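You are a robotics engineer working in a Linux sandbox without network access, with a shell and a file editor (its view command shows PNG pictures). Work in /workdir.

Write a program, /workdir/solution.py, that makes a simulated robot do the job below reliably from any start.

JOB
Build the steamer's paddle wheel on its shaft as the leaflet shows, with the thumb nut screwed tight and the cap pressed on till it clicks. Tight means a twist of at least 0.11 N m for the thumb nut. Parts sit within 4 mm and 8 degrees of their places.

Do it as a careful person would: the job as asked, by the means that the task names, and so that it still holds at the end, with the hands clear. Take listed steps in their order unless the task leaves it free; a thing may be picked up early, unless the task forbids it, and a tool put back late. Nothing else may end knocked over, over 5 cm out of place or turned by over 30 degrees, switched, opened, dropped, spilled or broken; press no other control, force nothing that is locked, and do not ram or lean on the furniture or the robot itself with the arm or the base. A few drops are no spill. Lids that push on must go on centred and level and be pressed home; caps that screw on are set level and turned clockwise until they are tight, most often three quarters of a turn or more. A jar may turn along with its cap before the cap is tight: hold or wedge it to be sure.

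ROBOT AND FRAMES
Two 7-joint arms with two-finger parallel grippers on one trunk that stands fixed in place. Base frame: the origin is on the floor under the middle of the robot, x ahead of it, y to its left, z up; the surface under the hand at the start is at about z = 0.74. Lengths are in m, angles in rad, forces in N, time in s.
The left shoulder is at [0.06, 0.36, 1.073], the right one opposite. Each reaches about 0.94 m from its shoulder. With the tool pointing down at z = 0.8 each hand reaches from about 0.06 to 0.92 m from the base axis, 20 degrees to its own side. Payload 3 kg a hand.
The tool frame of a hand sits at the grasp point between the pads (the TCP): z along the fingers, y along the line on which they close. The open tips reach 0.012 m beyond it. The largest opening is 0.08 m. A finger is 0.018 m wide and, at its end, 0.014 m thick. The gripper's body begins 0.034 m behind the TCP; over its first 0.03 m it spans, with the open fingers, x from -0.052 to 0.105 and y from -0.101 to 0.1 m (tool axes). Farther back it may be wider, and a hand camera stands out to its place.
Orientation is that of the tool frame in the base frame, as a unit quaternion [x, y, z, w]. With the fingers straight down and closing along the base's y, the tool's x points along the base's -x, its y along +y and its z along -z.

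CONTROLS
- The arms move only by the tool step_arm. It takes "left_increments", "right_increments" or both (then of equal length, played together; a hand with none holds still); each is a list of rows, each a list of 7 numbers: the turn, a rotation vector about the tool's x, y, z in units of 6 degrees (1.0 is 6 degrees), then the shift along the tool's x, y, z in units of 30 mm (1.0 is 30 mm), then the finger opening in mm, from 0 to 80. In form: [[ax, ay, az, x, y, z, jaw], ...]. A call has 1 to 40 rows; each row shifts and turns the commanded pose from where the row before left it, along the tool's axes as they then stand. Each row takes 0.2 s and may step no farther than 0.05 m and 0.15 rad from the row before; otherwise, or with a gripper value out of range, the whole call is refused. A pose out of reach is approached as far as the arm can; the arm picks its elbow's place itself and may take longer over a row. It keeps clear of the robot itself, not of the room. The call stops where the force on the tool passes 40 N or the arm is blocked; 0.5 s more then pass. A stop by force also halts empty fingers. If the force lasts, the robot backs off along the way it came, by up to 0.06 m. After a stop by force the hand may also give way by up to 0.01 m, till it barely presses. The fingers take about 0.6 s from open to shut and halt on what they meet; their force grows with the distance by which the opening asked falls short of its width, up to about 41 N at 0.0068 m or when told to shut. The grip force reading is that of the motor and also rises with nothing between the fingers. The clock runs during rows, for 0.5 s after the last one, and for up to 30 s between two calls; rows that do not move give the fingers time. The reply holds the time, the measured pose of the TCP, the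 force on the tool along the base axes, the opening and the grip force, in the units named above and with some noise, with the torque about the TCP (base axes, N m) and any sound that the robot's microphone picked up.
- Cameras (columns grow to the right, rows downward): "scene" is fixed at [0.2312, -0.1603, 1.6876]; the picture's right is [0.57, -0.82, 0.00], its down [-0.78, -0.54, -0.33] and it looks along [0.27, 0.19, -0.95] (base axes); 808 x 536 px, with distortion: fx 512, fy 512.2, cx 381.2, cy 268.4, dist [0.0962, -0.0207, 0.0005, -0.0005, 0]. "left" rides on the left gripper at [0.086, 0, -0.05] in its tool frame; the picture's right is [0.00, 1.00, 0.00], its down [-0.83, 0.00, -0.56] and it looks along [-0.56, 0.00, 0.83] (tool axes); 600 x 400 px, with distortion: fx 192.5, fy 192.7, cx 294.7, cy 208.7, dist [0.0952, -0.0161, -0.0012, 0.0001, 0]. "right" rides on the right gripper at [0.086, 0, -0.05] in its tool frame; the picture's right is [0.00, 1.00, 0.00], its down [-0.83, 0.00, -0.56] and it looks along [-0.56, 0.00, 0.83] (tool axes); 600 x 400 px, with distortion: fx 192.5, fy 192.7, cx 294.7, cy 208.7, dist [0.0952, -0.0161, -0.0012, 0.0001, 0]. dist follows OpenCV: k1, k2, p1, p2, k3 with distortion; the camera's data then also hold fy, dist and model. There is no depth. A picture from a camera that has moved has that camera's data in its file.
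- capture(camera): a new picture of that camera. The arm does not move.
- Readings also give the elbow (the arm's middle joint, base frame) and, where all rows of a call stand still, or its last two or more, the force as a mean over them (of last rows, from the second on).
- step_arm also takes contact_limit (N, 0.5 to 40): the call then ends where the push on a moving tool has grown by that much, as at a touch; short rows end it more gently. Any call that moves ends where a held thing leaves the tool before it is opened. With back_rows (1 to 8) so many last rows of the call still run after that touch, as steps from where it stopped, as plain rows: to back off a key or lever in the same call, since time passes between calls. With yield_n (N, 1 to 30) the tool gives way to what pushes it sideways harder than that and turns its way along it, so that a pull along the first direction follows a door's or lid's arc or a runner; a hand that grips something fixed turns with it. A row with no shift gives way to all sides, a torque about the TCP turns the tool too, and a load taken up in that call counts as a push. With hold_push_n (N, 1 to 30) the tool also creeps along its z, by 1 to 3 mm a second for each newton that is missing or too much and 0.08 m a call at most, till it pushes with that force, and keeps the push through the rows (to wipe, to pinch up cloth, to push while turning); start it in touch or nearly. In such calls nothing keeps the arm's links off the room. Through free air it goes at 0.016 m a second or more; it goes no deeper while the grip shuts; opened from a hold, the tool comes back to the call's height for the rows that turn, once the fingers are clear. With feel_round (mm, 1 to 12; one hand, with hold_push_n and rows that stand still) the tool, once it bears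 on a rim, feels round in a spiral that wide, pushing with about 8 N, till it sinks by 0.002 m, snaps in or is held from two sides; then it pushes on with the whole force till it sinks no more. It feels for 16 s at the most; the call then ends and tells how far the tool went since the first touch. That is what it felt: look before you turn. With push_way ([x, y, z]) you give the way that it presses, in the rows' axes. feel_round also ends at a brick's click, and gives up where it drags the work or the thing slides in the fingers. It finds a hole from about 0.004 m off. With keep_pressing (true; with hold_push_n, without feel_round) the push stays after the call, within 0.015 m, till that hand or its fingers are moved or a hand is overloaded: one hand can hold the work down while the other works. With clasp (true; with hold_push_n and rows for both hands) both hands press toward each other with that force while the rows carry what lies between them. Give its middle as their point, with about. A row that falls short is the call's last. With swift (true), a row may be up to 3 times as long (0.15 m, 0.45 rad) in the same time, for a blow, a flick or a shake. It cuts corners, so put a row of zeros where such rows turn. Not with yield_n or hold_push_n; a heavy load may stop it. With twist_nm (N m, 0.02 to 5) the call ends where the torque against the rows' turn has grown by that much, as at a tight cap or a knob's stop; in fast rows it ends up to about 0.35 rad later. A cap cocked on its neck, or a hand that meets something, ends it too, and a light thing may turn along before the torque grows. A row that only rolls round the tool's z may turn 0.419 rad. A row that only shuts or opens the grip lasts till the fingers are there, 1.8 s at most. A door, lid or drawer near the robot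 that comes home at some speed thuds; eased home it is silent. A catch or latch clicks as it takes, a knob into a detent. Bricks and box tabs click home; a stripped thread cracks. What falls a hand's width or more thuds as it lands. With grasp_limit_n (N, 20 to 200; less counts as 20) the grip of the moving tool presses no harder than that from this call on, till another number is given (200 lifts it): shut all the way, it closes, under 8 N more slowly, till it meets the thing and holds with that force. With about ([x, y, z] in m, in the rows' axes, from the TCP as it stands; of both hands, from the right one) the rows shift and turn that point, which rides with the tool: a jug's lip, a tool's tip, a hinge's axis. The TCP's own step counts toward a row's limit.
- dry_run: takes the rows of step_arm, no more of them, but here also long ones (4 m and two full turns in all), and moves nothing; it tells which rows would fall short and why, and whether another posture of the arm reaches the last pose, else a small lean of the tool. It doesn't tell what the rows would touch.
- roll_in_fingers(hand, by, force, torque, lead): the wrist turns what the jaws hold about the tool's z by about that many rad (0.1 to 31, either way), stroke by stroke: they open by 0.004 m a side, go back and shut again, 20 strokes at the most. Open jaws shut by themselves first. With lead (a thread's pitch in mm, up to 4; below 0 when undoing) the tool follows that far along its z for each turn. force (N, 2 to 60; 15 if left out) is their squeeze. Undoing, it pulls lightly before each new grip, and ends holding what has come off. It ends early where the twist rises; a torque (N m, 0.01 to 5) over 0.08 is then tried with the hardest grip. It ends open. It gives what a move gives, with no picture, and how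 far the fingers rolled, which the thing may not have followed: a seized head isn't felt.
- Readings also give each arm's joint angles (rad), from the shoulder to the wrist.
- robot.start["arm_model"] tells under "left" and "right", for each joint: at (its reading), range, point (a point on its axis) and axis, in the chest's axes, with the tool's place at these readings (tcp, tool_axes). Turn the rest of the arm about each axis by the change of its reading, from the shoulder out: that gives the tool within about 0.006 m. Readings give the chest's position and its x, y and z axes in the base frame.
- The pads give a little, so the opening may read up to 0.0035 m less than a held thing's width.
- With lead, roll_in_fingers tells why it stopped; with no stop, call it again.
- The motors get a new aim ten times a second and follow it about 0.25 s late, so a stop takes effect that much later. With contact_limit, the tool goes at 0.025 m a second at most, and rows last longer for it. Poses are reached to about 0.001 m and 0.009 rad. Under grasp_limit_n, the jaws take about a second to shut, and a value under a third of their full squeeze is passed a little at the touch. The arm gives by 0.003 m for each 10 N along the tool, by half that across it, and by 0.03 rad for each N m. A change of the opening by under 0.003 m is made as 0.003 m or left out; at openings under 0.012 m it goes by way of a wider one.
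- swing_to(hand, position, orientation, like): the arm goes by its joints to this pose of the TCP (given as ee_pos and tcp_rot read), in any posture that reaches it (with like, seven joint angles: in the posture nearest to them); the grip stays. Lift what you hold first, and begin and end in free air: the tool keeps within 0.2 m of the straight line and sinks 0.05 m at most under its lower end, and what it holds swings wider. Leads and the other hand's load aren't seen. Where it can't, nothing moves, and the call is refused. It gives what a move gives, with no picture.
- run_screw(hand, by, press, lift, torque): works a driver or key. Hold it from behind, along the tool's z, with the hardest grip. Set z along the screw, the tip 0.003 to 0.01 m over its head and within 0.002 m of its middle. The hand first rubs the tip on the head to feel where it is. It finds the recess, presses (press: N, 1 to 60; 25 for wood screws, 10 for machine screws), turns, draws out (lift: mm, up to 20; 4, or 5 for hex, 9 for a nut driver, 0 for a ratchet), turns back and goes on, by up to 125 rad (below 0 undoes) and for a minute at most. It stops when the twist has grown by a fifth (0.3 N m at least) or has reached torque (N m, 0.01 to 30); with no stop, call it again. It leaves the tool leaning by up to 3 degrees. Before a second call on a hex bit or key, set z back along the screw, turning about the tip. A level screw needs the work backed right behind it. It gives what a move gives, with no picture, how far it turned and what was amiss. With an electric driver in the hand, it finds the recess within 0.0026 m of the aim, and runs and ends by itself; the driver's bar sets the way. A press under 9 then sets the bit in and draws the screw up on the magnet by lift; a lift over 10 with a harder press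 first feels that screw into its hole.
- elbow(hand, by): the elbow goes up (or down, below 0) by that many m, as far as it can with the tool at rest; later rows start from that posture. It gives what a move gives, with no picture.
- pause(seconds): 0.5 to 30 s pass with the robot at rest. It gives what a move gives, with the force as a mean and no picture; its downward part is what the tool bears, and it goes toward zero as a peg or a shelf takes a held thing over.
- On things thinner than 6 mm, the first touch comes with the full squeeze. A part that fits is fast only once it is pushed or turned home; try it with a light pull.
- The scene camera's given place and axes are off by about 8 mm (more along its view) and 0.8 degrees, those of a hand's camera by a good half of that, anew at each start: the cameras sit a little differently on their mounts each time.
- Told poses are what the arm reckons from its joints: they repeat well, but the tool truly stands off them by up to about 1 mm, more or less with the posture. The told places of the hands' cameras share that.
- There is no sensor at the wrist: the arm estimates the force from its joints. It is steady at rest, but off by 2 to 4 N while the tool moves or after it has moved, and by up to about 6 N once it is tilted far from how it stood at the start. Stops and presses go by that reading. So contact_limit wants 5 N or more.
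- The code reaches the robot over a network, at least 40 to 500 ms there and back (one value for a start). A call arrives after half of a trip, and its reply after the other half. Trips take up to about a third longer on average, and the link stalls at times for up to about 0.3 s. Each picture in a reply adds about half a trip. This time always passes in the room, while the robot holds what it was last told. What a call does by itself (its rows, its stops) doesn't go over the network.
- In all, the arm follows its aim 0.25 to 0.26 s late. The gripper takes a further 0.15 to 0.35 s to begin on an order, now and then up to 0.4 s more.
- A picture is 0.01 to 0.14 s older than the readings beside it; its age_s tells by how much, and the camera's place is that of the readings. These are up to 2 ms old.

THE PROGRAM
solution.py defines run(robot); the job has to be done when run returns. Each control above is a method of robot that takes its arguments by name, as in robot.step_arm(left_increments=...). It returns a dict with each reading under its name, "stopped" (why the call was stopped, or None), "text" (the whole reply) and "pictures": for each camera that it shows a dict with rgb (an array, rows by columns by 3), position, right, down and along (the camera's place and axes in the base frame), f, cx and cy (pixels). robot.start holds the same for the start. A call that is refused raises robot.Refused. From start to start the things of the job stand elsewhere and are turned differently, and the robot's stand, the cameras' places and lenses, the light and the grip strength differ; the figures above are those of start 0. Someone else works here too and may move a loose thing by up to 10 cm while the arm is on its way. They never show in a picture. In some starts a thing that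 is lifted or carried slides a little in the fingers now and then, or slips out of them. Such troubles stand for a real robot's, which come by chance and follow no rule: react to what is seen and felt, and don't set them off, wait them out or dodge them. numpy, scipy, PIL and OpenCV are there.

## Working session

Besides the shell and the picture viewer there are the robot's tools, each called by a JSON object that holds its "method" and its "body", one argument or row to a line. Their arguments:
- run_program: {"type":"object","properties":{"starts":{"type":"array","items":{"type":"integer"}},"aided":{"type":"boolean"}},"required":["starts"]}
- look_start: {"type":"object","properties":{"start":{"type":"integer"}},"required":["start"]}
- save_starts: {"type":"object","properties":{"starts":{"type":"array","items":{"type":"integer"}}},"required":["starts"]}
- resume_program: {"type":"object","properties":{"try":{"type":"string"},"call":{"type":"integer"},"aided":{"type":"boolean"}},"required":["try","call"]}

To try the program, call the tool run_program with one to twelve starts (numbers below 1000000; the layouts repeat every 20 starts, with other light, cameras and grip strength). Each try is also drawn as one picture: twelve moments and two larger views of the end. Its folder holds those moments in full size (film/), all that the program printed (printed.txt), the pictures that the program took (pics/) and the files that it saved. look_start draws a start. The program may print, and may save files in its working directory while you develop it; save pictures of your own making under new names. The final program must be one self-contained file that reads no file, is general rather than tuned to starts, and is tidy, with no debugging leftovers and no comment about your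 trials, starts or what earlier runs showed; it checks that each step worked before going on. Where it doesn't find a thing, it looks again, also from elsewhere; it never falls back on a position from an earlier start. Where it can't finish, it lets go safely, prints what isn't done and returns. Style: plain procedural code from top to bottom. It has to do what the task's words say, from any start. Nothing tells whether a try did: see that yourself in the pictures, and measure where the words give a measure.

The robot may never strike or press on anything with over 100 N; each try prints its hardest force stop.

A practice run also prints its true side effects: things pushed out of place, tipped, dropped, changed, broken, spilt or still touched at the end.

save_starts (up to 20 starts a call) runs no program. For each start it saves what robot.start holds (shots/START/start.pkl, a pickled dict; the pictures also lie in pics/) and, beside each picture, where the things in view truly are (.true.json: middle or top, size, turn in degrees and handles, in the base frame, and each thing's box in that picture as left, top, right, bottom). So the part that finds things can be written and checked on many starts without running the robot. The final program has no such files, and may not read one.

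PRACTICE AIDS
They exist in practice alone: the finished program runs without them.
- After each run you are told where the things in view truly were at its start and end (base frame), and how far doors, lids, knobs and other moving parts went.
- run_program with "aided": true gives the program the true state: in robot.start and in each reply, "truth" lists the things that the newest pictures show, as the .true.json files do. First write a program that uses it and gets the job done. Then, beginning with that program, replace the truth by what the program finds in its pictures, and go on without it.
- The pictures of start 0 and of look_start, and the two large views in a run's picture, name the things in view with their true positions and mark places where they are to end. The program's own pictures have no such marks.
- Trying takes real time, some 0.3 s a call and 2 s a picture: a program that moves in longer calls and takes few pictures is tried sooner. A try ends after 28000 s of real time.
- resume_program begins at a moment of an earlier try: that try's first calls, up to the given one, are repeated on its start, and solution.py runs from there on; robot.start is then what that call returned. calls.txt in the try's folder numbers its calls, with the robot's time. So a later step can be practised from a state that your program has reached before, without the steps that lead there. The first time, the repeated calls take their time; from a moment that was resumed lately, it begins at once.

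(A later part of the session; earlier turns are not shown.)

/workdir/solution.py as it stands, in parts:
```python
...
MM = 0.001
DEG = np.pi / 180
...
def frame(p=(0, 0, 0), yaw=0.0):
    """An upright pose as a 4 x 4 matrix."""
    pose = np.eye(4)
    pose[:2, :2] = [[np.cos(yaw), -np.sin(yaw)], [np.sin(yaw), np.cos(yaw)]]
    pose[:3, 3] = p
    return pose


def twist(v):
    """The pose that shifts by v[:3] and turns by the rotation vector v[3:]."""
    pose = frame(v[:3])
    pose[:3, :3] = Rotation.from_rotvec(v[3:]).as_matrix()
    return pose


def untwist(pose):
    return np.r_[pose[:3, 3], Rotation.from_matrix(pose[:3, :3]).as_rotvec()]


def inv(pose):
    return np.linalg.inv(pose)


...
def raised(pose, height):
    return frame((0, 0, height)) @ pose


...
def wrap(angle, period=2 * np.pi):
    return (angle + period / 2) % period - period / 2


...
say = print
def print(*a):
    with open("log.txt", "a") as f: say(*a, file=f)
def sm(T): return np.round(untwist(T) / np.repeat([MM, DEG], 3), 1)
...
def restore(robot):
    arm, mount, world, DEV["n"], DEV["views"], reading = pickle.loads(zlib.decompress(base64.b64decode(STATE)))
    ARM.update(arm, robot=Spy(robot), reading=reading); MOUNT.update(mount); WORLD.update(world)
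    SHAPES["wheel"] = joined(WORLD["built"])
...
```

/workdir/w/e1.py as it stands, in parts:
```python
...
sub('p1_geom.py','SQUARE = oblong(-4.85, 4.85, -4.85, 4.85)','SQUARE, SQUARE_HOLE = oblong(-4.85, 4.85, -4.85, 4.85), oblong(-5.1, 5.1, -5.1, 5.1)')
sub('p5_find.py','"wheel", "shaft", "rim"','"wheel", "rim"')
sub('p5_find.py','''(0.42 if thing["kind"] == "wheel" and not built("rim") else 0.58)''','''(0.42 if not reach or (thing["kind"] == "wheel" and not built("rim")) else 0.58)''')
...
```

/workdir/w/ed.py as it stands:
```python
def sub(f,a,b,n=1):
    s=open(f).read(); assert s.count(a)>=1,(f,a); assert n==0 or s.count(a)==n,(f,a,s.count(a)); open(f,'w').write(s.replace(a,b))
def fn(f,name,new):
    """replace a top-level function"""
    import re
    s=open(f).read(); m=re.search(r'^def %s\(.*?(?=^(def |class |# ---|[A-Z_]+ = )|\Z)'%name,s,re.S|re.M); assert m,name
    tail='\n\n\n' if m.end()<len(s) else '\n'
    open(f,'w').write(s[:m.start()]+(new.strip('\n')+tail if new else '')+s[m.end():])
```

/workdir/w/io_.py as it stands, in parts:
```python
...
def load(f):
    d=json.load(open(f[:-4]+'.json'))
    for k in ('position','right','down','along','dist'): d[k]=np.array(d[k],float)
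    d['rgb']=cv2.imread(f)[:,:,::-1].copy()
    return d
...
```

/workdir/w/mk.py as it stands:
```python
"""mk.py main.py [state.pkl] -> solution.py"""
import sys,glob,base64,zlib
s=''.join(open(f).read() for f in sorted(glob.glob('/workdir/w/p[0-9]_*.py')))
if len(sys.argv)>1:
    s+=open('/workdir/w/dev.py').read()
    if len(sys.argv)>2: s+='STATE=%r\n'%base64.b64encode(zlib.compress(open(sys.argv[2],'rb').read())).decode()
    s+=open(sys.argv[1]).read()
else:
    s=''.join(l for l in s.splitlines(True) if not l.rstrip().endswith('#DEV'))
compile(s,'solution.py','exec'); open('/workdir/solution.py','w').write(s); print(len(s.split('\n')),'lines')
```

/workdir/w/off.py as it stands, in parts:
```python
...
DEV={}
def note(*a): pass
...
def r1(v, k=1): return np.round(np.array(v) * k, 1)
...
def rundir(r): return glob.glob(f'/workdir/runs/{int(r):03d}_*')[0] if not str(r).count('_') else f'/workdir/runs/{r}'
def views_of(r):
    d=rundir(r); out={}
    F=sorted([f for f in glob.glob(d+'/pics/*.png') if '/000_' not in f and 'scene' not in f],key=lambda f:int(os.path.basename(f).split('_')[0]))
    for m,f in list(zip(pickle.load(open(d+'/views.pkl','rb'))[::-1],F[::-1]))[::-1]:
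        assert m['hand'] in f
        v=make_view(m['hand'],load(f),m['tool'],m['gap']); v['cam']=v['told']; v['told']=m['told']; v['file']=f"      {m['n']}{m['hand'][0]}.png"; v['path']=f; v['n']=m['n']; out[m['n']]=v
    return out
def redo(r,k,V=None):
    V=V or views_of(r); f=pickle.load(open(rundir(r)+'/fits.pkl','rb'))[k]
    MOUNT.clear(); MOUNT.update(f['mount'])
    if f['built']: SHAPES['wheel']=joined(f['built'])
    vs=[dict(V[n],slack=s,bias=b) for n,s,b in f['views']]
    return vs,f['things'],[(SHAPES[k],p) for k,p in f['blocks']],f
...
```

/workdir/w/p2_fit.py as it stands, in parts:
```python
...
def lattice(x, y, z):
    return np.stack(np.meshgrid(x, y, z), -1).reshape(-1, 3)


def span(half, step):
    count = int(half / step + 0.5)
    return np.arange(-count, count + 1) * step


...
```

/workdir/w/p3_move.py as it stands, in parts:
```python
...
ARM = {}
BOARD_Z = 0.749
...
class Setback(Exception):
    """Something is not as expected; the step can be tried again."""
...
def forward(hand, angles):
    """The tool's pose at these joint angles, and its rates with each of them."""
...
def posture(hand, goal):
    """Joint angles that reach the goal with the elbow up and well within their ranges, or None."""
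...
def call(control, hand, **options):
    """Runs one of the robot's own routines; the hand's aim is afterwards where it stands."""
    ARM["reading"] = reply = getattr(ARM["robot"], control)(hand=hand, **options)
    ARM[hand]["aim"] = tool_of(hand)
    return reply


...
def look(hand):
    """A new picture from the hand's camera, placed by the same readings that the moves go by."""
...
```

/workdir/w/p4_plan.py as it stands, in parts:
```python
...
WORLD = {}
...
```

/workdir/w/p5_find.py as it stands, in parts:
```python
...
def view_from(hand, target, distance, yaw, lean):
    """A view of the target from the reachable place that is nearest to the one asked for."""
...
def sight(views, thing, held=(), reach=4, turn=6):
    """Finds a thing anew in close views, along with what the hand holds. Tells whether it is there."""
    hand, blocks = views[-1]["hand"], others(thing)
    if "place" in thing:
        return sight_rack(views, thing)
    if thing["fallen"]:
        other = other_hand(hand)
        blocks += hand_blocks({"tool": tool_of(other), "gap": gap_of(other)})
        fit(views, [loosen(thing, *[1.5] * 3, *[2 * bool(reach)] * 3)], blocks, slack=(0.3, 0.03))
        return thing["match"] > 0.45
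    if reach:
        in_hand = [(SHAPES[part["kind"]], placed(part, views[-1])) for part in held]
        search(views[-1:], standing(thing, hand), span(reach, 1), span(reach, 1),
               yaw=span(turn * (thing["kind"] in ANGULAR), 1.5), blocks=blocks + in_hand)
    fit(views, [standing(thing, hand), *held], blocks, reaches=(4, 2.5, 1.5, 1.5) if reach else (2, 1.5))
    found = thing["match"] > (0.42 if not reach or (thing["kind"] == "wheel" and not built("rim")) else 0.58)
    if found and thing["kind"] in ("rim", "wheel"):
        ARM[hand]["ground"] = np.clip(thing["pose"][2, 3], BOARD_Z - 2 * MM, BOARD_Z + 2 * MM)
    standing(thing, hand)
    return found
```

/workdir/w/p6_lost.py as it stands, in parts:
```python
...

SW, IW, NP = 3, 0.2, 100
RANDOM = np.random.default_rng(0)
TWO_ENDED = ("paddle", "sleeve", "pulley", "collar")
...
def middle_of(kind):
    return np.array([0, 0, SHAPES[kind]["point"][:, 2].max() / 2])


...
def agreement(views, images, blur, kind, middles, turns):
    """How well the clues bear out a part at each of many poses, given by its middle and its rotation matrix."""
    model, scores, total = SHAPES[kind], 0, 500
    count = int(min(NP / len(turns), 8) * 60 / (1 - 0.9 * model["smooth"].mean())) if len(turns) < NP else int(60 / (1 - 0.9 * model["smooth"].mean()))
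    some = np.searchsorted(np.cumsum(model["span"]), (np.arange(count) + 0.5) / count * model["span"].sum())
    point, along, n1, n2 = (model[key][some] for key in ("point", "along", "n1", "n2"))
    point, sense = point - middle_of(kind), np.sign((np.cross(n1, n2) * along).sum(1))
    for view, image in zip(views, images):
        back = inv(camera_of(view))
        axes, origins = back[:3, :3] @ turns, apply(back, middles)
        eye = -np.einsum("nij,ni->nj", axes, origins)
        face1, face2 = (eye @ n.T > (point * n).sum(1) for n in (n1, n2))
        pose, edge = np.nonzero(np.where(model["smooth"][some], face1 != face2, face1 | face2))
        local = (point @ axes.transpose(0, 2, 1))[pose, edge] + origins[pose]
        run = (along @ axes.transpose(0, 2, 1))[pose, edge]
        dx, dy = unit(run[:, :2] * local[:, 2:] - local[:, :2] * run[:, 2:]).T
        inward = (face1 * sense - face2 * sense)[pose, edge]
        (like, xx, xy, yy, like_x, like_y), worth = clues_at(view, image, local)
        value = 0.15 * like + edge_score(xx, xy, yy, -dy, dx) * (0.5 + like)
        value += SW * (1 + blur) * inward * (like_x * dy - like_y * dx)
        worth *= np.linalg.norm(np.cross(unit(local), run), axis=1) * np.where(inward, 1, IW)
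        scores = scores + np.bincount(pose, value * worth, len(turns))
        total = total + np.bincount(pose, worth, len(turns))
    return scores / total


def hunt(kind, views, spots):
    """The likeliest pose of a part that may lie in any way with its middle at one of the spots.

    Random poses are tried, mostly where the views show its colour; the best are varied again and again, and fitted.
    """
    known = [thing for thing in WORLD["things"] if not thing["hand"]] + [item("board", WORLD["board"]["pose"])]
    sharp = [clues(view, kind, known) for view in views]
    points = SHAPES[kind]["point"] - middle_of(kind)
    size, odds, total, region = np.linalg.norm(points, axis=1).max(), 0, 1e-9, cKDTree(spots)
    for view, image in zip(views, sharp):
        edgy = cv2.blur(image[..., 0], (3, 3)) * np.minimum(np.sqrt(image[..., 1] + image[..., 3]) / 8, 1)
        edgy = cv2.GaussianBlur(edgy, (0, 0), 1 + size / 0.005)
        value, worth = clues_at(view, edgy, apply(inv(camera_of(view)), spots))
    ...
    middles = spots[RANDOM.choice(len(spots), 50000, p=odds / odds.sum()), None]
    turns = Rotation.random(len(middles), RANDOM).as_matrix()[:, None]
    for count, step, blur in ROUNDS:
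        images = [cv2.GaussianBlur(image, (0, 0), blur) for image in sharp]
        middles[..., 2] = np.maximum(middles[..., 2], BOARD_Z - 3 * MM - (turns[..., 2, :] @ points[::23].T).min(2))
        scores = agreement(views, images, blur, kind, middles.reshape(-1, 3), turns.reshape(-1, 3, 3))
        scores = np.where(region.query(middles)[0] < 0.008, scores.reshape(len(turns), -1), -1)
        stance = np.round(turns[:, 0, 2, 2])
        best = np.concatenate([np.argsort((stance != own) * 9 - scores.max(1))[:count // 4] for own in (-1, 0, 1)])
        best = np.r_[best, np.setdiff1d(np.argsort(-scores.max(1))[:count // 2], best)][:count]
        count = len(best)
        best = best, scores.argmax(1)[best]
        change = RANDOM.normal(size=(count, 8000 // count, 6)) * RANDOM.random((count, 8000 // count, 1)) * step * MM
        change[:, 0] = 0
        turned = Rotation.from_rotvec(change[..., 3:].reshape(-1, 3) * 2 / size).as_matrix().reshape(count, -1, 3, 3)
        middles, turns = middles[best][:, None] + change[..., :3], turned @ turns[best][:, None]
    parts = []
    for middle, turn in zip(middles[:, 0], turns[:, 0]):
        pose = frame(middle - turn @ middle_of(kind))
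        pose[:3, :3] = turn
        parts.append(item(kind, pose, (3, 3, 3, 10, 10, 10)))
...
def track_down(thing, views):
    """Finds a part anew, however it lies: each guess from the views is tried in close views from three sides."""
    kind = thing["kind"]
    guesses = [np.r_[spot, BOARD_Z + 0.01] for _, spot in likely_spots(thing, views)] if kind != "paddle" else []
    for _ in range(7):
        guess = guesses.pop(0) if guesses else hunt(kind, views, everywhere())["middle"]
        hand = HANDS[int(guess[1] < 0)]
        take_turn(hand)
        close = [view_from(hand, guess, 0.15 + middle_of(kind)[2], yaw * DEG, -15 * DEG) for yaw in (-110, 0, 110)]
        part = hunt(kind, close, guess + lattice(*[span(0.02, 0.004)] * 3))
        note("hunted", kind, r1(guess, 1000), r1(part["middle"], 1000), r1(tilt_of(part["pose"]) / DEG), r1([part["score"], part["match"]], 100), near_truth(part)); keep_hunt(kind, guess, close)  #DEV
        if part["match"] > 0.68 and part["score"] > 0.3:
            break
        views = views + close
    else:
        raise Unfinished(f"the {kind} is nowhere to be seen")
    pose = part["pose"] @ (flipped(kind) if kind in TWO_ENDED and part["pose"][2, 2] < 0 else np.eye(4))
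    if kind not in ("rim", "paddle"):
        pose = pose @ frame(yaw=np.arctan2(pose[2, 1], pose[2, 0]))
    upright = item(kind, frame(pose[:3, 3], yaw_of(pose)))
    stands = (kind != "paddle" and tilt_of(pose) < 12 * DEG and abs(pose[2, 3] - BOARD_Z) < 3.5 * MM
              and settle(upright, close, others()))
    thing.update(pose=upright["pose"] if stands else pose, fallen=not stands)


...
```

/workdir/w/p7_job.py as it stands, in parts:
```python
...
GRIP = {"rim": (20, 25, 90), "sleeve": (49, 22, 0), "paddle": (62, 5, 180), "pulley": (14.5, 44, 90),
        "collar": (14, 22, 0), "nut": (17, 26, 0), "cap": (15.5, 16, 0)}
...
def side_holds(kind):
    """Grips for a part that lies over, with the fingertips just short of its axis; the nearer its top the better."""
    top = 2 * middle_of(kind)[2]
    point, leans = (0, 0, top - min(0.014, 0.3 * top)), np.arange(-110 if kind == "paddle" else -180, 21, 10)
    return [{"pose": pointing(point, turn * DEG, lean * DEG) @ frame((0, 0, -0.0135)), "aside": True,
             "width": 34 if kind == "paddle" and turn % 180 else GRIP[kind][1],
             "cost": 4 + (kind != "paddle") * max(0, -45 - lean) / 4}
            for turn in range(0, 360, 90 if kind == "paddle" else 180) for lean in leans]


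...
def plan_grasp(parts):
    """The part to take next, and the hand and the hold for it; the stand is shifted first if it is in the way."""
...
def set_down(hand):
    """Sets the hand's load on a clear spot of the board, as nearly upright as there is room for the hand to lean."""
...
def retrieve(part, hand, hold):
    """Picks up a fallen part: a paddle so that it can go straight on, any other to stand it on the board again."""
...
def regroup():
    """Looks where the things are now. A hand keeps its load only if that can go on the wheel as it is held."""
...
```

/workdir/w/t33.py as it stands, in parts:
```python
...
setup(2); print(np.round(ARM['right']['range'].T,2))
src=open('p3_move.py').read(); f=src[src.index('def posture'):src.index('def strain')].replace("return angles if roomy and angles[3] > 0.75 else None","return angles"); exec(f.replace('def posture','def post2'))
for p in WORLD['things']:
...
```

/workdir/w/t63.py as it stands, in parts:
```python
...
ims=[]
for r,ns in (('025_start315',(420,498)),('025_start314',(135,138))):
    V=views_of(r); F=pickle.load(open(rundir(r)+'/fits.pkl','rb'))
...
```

```bash
cd /workdir/w; grep "== saved" ../runs/025_start317/log.txt; grep -c . ../runs/025_start317/calls.txt; python3 - <<'EOF'
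from off import *
r='025_start315'; V=views_of(r); F=pickle.load(open(rundir(r)+'/fits.pkl','rb'))
for i,f in enumerate(F):
    if f['things'][0]['fallen'] and len(f['views'])<3: print(f['things'][0]['kind'],[v[0] for v in f['views']],round(f['things'][0]['match'],2),round(f['things'][0]['seen']),r1(untwist(inv(f['before'][0])@f['things'][0]['pose'])/np.repeat([MM,DEG],3)))
EOF
python3 - <<'EOF'
from ed import *
f='p7_job.py'
sub(f,'np.arange(-110 if kind','np.arange(-90 if kind')
f='p6_lost.py'
sub(f,'SW, IW, NP = 3, 0.2, 100\n','')
sub(f,'SW * (1 + blur)','3 * (1 + blur)')
sub(f,'np.where(inward, 1, IW)','np.where(inward, 1, 0.2)')
sub(f,'count = int(min(NP / len(turns), 8) * 60 / (1 - 0.9 * model["smooth"].mean())) if len(turns) < NP else int(60 / (1 - 0.9 * model["smooth"].mean()))','count = int((60 if len(turns) > 1 else 480) / (1 - 0.9 * model["smooth"].mean()))')
sub(f,'''        best = np.concatenate([np.argsort((stance != own) * 9 - scores.max(1))[:count // 4] for own in (-1, 0, 1)])
        best = np.r_[best, np.setdiff1d(np.argsort(-scores.max(1))[:count // 2], best)][:count]
        count = len(best)
        best = best, scores.argmax(1)[best]
''','''        favoured = np.zeros(len(turns))
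        for own in (-1, 0, 1):
            favoured[np.argsort(9 * (stance != own) - scores.max(1))[:count // 6]] = 9
        best = np.argsort(-favoured - scores.max(1))[:count]
        best = best, scores.argmax(1)[best]
''')
sub(f,'''    Random poses are tried, mostly where the views show its colour; the best are varied again and again, and fitted.
''','''    Random poses are tried, mostly where the views show its colour. The best, with some that stand, lie and are
    upside down always among them, are varied again and again, and at last fitted.
''')
sub(f,'''    for _ in range(7):
''','''    for attempt in range(10):
''')
sub(f,'''        close = [view_from(hand, guess, 0.15 + middle_of(kind)[2], yaw * DEG, -15 * DEG) for yaw in (-110, 0, 110)]
        part = hunt(kind, close, guess + lattice(*[span(0.02, 0.004)] * 3))
''','''        yaws = (np.array([-110, 0, 110]) + wrap(40 * attempt, 110)) * DEG
        close = [view_from(hand, guess, 0.15 + middle_of(kind)[2], yaw, -15 * DEG) for yaw in yaws]
        part = hunt(kind, close, guess + lattice(*[span(0.028, 0.004)] * 3))
''')
sub(f,'part["match"] > 0.68 and part["score"] > 0.3:','part["match"] > 0.7 - 0.015 * attempt and part["score"] > 0.48:')
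sub(f,'''        pose = pose @ frame(yaw=np.arctan2(pose[2, 1], pose[2, 0]))
''','''        pose = pose @ frame(yaw=np.arctan2(pose[2, 1], pose[2, 0]))
        if abs(pose[2, 2]) < 0.4 and abs(part["middle"][2] - BOARD_Z - (GRIP[kind][1] / 2 + 1) * MM) < 4 * MM:
            pose = pose @ twist([*middle_of(kind), 0, -np.arcsin(pose[2, 2]), 0]) @ frame(-middle_of(kind))
''')
f='p3_move.py'
fn(f,'swing','''
def swing(hand, goal, halvings=2):
    """Goes through free air by the joints, into the elbow-up posture; a way that is refused is gone in halves."""
    angles = posture(hand, goal)
    if angles is None:
        raise Setback(f"the {hand} hand cannot reach {np.round(goal[:3, 3], 3)}")
    try:
        call("swing_to", hand, position=goal[:3, 3].tolist(), like=angles.tolist(),
             orientation=Rotation.from_matrix(goal[:3, :3]).as_quat().tolist())
    except ARM["robot"].Refused:
        note("refused", r1(ARM["reading"][hand + "_joint angles"], 1), r1(angles), halvings)  #DEV
        if not halvings:
            raise
        halfway = forward(hand, (ARM["reading"][hand + "_joint angles"] + angles) / 2)[0]
        swing(hand, raised(halfway, max(0, BOARD_Z + 0.3 - halfway[2, 3])), halvings - 1)
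        swing(hand, goal, halvings - 1)
''')
EOF
python3 - <<'EOF'
from off import *
p=twist([0,0,0,0.3,1.3,0.2]); p=p@frame(yaw=np.arctan2(p[2,1],p[2,0])); print(p[2]); print((p@twist([0,0,0,0,-np.arcsin(p[2,2]),0]))[2])
EOF
```

```text
== saved stock at call 28 t31
== saved paddle at call 454 t1381
473
sleeve [207] 0.61 181 [-1.4 -0.3 -0.2  0.1 -0.3 -0. ]
sleeve [207, 211] 0.41 397 [ 0.5  0.2  0.5 -0.   0.  -0. ]
sleeve [292] 0.88 146 [ 0.2  0.4  0.8  0.1 -0.3  0.1]
sleeve [292, 296] 0.76 326 [ 0.4  0.1 -0.1 -0.  -0.   0. ]
paddle [406] 0.67 207 [ 0.5  0.1 -0.6 -0.3  0.7 -0.1]
paddle [406, 410] 0.66 425 [-1.3  0.   0.1  0.  -0.  -0. ]
paddle [420] 0.95 214 [ 0.9 -0.8  1.4 -0.4 -0.9  0.1]
paddle [484] 0.89 214 [ 0.6  0.7  1.1  0.1  0.3 -0.7]
paddle [484, 488] 0.73 429 [-0.2 -0.1  0.2  0.   0.   0. ]
paddle [498] 0.96 205 [ 0.1 -0.5  1.8 -0.2 -0.4 -0.1]
paddle [562] 0.88 206 [ 0.4 -0.8  0.6 -0.3  0.5  0.3]
paddle [562, 566] 0.78 427 [-0.6  0.2  0.1 -0.   0.  -0. ]
paddle [576] 0.95 205 [ 0.6 -0.6  2.2  0.   0.2 -0.3]
[0.97149619 0.         0.23705518 0.        ]
[ 1.  0. -0.  0.]
```

```bash
cd /workdir/w; python3 - <<'EOF'
from ed import *
sub('p5_find.py','return thing["match"] > 0.45','return thing["match"] > (0.45 if reach else 0.3)')
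EOF
cat > m9.py <<'EOF'

def run(robot):
    restore(robot); DEV['loud']=0.4
    try:
        part=[t for t in WORLD['things'] if t['fallen'] and t['kind']=='paddle'][0]
        for i in range(3):
            try:
                retrieve(*plan_grasp([part])); look(part['hand']); say('held',sm(part['pose']@twist([0,0,0,0,np.pi,0])))
                set_down(part['hand'])
            except (Setback,robot.Refused) as e: print('SETBACK',e); say('SETBACK',e)
            regroup()
    except Exception:
        import traceback; say(traceback.format_exc()[-500:])
EOF
python3 mk.py m9.py ../runs/025_start317/state_paddle.pkl
```

```text
1798 lines
```

{"method": "resume_program", "body": {
  "try": "025_start317",
  "call": 454,
  "aided": true
}}

```text
start 317: the program ran to its end; ended at 1770 s after 184 calls; force stops 0; side effects: pw sleeve on the floor; picture: runs/026_start317/film.png
truly, at the start (base frame, m): wheel shaft stand middle [0.528, -0.017, 0.827], turned 171.0 degrees; wheel rim middle [0.441, 0.242, 0.758], turned -90.0 degrees; wheel rim middle [0.585, 0.233, 0.758], turned -80.0 degrees; spacer sleeve middle [0.652, 0.129, 0.773], turned -18.0 degrees; paddle board middle [0.428, -0.176, 0.787], turned -90.0 degrees; paddle board middle [0.488, -0.176, 0.787], turned -90.0 degrees; paddle board middle [0.548, -0.177, 0.787], turned -90.0 degrees; paddle board middle [0.608, -0.177, 0.787], turned -90.0 degrees; paddle board middle [0.427, -0.248, 0.787], turned -90.0 degrees; paddle board middle [0.487, -0.248, 0.787], turned -90.0 degrees; paddle board middle [0.547, -0.249, 0.787], turned -90.0 degrees; paddle board middle [0.607, -0.249, 0.787], turned -90.0 degrees; belt pulley middle [0.429, -0.06, 0.755], turned 34.0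 degrees; thrust collar middle [0.618, 0.06, 0.754], turned 172.0 degrees; thumb nut middle [0.645, -0.064, 0.756], turned 171.0 degrees; shaft cap middle [0.653, 0.019, 0.757], turned -100.0 degrees
truly, at the end (base frame, m): wheel shaft stand middle [0.528, -0.017, 0.827], turned 171.0 degrees; wheel rim middle [0.441, 0.242, 0.758], turned -90.0 degrees; wheel rim middle [0.585, 0.233, 0.758], turned -80.0 degrees; spacer sleeve middle [0.233, 0.392, 0.011], turned 23.0 degrees; paddle board middle [0.428, -0.176, 0.787], turned -90.0 degrees; paddle board middle [0.488, -0.176, 0.787], turned -90.0 degrees; paddle board middle [0.548, -0.177, 0.787], turned -90.0 degrees; paddle board middle [0.399, 0.083, 0.785], turned 0.0 degrees; paddle board middle [0.427, -0.248, 0.787], turned -90.0 degrees; paddle board middle [0.487, -0.248, 0.787], turned -90.0 degrees; paddle board middle [0.547, -0.249, 0.787], turned -90.0 degrees; paddle board middle [0.607, -0.249, 0.787], turned -90.0 degrees; belt pulley middle [0.429, -0.06, 0.755], turned 34.0 degrees; thrust collar middle [0.618, 0.06, 0.754], turned 172.0 degrees; thumb nut middle [0.513, 0.042, 0.762], turned -30.0 degrees; shaft cap middle [0.372, 0.113, 0.757], turned 124.0 degrees
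held [19.9 -0.5 61.2  0.5 18.   0.1]
held [  20.2    0.2   61.8  -28.2   -0.2 -177.6]
held [ 19.5   0.1  61.8  28.6   0.1 177.6]
```

```bash
cd /workdir/w; ls; wc -l p*.py; cat mk.py; cat dev.py; cat m5.py m8.py m9.py
```

```text
a.png
b.png
c.png
cap.png
cap_poses.pkl
dev.py
e1.py
e2.py
e3.py
e4.py
ed.py
fnd.py
found300.pkl
found301.pkl
found302.pkl
found303.pkl
found304.pkl
found305.pkl
found306.pkl
found307.pkl
found308.pkl
found309.pkl
found310.pkl
found311.pkl
grid.py
hunt.py
io_.py
m0.png
m1.py
m12.png
m16.png
m2.py
m3.py
m4.png
m4.py
m5.py
m6.py
m7.py
m8.png
m8.py
m9.py
main_probe.py
mk.py
mont.py
mount7.pkl
n14.png
n8.png
nut.png
nut_poses.pkl
o1.txt
o2.txt
off.py
old
old_p5.txt
old_p6.txt
p1_geom.py
p2_fit.py
p3_move.py
p4_plan.py
p5_find.py
p6_lost.py
p7_job.py
probe_lib.py
slides.pkl
surveys.pkl
t1.py
t10.py
t11.py
t12.py
t13.py
t14.py
t15.py
t16.py
t17.py
t18.py
t19.py
t2.py
t20.py
t21.py
t22.py
t23.py
t24.py
t25.py
t26.py
t27.py
t28.py
t29.py
t3.py
t30.py
t31.py
t32.py
t33.py
t34.py
t35.py
t36.py
t37.py
t38.py
t39.py
t4.py
t40.py
t41.py
t42.py
t43.py
t44.py
t45.py
t46.py
t47.py
t48.py
t49.py
t5.py
t50.py
t51.py
t52.py
t53.py
t54.py
t55.py
t56.py
t57.py
t58.py
t59.py
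t6.py
t60.py
t61.py
t62.py
t63.py
t64.py
t7.py
t8.py
t9.py
vis.py
  190 p1_geom.py
  259 p2_fit.py
  153 p3_move.py
   98 p4_plan.py
  240 p5_find.py
  157 p6_lost.py
  599 p7_job.py
   26 probe_lib.py
 1722 total
"""mk.py main.py [state.pkl] -> solution.py"""
import sys,glob,base64,zlib
s=''.join(open(f).read() for f in sorted(glob.glob('/workdir/w/p[0-9]_*.py')))
if len(sys.argv)>1:
    s+=open('/workdir/w/dev.py').read()
    if len(sys.argv)>2: s+='STATE=%r\n'%base64.b64encode(zlib.compress(open(sys.argv[2],'rb').read())).decode()
    s+=open(sys.argv[1]).read()
else:
    s=''.join(l for l in s.splitlines(True) if not l.rstrip().endswith('#DEV'))
compile(s,'solution.py','exec'); open('/workdir/solution.py','w').write(s); print(len(s.split('\n')),'lines')


# ======================= DEV HARNESS
import pickle, time, base64, zlib, sys
np.set_printoptions(suppress=True, linewidth=220)
DEV = {"n": 0, "truth": {}, "views": [], "loud": 1}
NAMES = {'wheel shaft stand': 'stand', 'wheel rim': 'rim', 'spacer sleeve': 'sleeve', 'paddle board': 'paddle',
         'belt pulley': 'pulley', 'thrust collar': 'collar', 'thumb nut': 'nut', 'shaft cap': 'cap'}
say = print
def print(*a):
    with open("log.txt", "a") as f: say(*a, file=f)
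def sm(T): return np.round(untwist(T) / np.repeat([MM, DEG], 3), 1)
def r1(v, k=1): return np.round(np.array(v) * k, 1)
class Spy:
    def __init__(s, robot): s.r = robot; s.start = robot.start; s.Refused = robot.Refused
    def __getattr__(s, name):
        def f(**kw):
            DEV["n"] += 1; t = time.time()
            r = getattr(s.r, name)(**kw)
            DEV["last"] = r.get("truth") or DEV.get("last")
            hand = kw.get("hand") or kw.get("camera") or [k for k in kw if k.endswith("increments")][0].split("_")[0]
            if name != "capture":
                known = ("time_s", "left_", "right_", "chest", "left joints allow", "right joints allow")
                extra = [l for l in r["text"].split("\n") if l.strip() and not l.strip().startswith(known) and l.strip() != r["stopped"]]
                opts = {k: v for k, v in kw.items() if not k.endswith("increments") and k not in ("hand", "position", "orientation", "like")}
                if opts or extra or r["stopped"] or DEV["loud"] > 1:
                    print(f"#{DEV['n']} t{r['time_s']:.0f} {name} {hand[0]} {opts} p{r1(r[hand + '_ee_pos'], 1000)} F{r1(r[hand + '_contact_force'])} Tz{r[hand + '_ft_torque'][2]:.2f} gap{r[hand + '_finger_gap'] * 1000:.1f} gf{r[hand + '_gripper_force']:.0f}", (r["stopped"] or "")[:75], *extra)
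            return r
        return f
_look, _fit = look, fit
def look(hand):
    v = _look(hand); v["n"] = DEV["n"]
    DEV["views"].append({k: v[k] for k in ("n", "hand", "told", "tool", "gap")})
    pickle.dump(DEV["views"], open("views.pkl", "wb"))
    audit(v)
    return v
def fit(views, things, blocks=(), **kw):
    before = [t["pose"].copy() for t in things]
    _fit(views, things, blocks, **kw)
    if not DEV["loud"] or sys._getframe(1).f_code.co_name == "hunt": return
    DEV.setdefault("fits", []).append({"views": [(v["n"], v["slack"], v["bias"]) for v in views], "before": before, "things": [dict(t) for t in things], "built": list(WORLD.get("built", [])), "mount": dict(MOUNT), "kw": kw,
        "blocks": [([k for k in SHAPES if SHAPES[k] is b][0], p) for b, p in blocks]})
    pickle.dump(DEV["fits"], open("fits.pkl", "wb"))
    if DEV["loud"] > 0.5: print(f" fit{len(DEV['fits']) - 1}", [v["n"] for v in views][-3:], *[f"| {t['kind']} {'in ' + str(sm(t['pose'] @ twist([0,0,0,0,np.pi,0]))) if t['hand'] else str(r1(t['pose'][:3, 3], 1000)) + f' y{yaw_of(t['pose']) / DEG:.1f}'} d{sm(inv(b) @ t['pose'])} m{t['match']:.2f} n{t['seen']:.0f}" for t, b in list(zip(things, before))[:3]])
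def save(name):
    arm = {k: v for k, v in ARM.items() if k not in ("robot", "reading")}
    pickle.dump((arm, MOUNT, WORLD, DEV["n"], DEV["views"], {k: v for k, v in ARM["reading"].items() if k != "pictures"}), open(f"state_{name}.pkl", "wb"))
    print(f"== saved {name} at call {DEV['n']} t{ARM['reading']['time_s']:.0f}")
def restore(robot):
    arm, mount, world, DEV["n"], DEV["views"], reading = pickle.loads(zlib.decompress(base64.b64decode(STATE)))
    ARM.update(arm, robot=Spy(robot), reading=reading); MOUNT.update(mount); WORLD.update(world)
    SHAPES["wheel"] = joined(WORLD["built"])
def note(*a): print(" ", *a)
def truth(kind):
    return [(r1(t["centre"], 1000).tolist(), t["yaw"], t["tilt"]) for t in DEV["last"] or [] if NAMES.get(t["name"]) == kind]
def part_of(kind): return [p for p in WORLD["things"] if p["kind"] == kind][0]
MID = {"wheel": 78.5, "rim": 9, "sleeve": 24, "paddle": 36, "pulley": 6, "collar": 5, "nut": 7, "cap": 7.5}
def audit(v):
    if not WORLD.get("wheel") or not DEV.get("last"): return
    mine = [(t["kind"], (tool_of(t["hand"]) if t["hand"] else np.eye(4)) @ t["pose"], bool(t["hand"])) for t in WORLD["things"] if t["kind"] in MID]
    mine += [(k, WORLD["wheel"]["pose"] @ s, False) for k, s in WORLD["built"][1:]]
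    for t in DEV["last"]:
        k = NAMES.get(t["name"], "").replace("stand", "wheel")
        own = [(np.array(t["centre"]) - apply(p, (0, 0, MID[k] * MM)), h) for kk, p, h in mine if kk == k]
        if not own: continue
        d, h = min(own, key=lambda o: np.linalg.norm(o[0]))
        key = (k, tuple(np.round(np.array(t["centre"]) / 0.006)))
        if (np.linalg.norm(d[:3 if h else 2]) > (2.8 if h else 5) * MM or t["tilt"] > (1 if h else 2)) and key not in DEV.setdefault("told", set()):
            DEV["told"].add(key); print(f"  TRUTH #{DEV['n']} {k}{' held' * h} at {r1(t['centre'], 1000)} off {r1(d, 1000)} tilt {t['tilt']}")
def twist_now(hand): return r1([ARM["robot"].r.pause(seconds=1)[hand + "_ft_torque"][2] for _ in "ab"], 100) + 0 * DEV.update(n=DEV["n"] + 2).__sizeof__()
def near_truth(part):
    own = [t for t in DEV.get("last") or [] if NAMES.get(t["name"]) == part["kind"]]
    if not own: return "no truth"
    t = min(own, key=lambda t: np.linalg.norm(t["centre"] - part["middle"])); return f"truth off {r1(t['centre'] - part['middle'], 1000)} tilt {t['tilt']}"
def keep_hunt(kind, guess, close):
    DEV.setdefault("hunts", []).append(pickle.dumps((kind, guess, [v["n"] for v in close], WORLD, MOUNT, DEV.get("last")))); pickle.dump(DEV["hunts"], open("hunts.pkl", "wb"))
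def drop_at(hand, goal, share):
    """carry toward the goal and open the fingers on the way"""
    start = ARM[hand]["aim"]; top = raised(start, max(0, FREE_Z + hanging(hand, start) - start[2, 3]))
    part = ARM[hand]["load"]
    if share < 0: glide(hand, raised(top, share * 0.12), pace=0.045)
    else:
        glide(hand, top, pace=0.045); glide(hand, frame((goal - top[:3, 3]) * (share, share, 0)) @ top)
    at = tool_of(hand) @ part["pose"]
    glide(hand, jaw=GRIP[part["kind"]][1] + 6, rest=2)
    part.update(pose=at, hand=None); ARM[hand]["load"] = None
    return at

def run(robot):
    wake(Spy(robot)); DEV['loud']=1; name='stock'
    try:
        take_stock(); save('stock')
        for n,name in enumerate(STEPS):
            persist(fit_part,name); save(f'{n}')
        persist(put_back); save('end'); say('done')
    except (Setback,Unfinished,robot.Refused) as e:
        print('STOP',repr(e)); say('STOP',name,repr(e)); save('stop'); look(ARM['busy'])
    except Exception:
        import traceback; say(traceback.format_exc()[-500:])

def run(robot):
    wake(Spy(robot)); DEV['loud']=0.4; rng=np.random.default_rng(int(robot.start['left_ee_pos'][0]*1e4)+int(robot.start['right_ee_pos'][2]*1e4))
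    try:
        take_stock(); save('stock')
    except Exception:
        import traceback; say(traceback.format_exc()[-500:]); return
    for kind in ('cap','nut','sleeve','paddle'):
        try:
            parts=[t for t in WORLD['things'] if t['kind']==kind]
            if kind=='paddle': parts=parts[4:]
            part,hand,hold=plan_grasp(parts); pick(part,hand,hold)
            pts=obstacles(); spots=apply(WORLD['board']['pose'],lattice(span(.08,.01),span(.2,.01),0)); spot=spots[np.argmax(cKDTree(pts[:,:2]).query(spots[:,:2])[0])]
            poses=[pointing(spot+(0,0,{'paddle':.1,'sleeve':.085}.get(kind,.06)),y,-(35 if kind=='paddle' else 75)*DEG) for y in span(180,20)*DEG]
            travel(hand,min(poses,key=lambda p:effort(hand,p,40,pts))); glide(hand,jaw=45,rest=3); glide(hand,raised(ARM[hand]['aim'],.05)); glide(hand,jaw=0)
            print('dropped',kind); regroup(); save(kind)
            for i in range(3):
                if not part['fallen'] or part['hand']: break
                try: retrieve(*plan_grasp([part]))
                except Setback as e: print('SETBACK',e); say(kind,'SETBACK',e); regroup()
            if part['hand']:
                look(part['hand']); print('held',sm(part['pose']@twist([0,0,0,0,np.pi,0])),r1(apply(tool_of(part['hand'])@part['pose'],middle_of(kind)),1000),truth(kind)); 
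            say(kind,'tries',i,'fallen',part['fallen'],part['hand'])
        except (Setback,Unfinished,robot.Refused) as e:
            print('STOP',repr(e)); say('STOP',kind,repr(e)); stand_back()
            WORLD['things']=[t for t in WORLD['things'] if t['kind']!=kind]
        except Exception:
            import traceback; say(traceback.format_exc()[-500:]); return

def run(robot):
    restore(robot); DEV['loud']=0.4
    try:
        part=[t for t in WORLD['things'] if t['fallen'] and t['kind']=='paddle'][0]
        for i in range(3):
            try:
                retrieve(*plan_grasp([part])); look(part['hand']); say('held',sm(part['pose']@twist([0,0,0,0,np.pi,0])))
                set_down(part['hand'])
            except (Setback,robot.Refused) as e: print('SETBACK',e); say('SETBACK',e)
            regroup()
    except Exception:
        import traceback; say(traceback.format_exc()[-500:])
```

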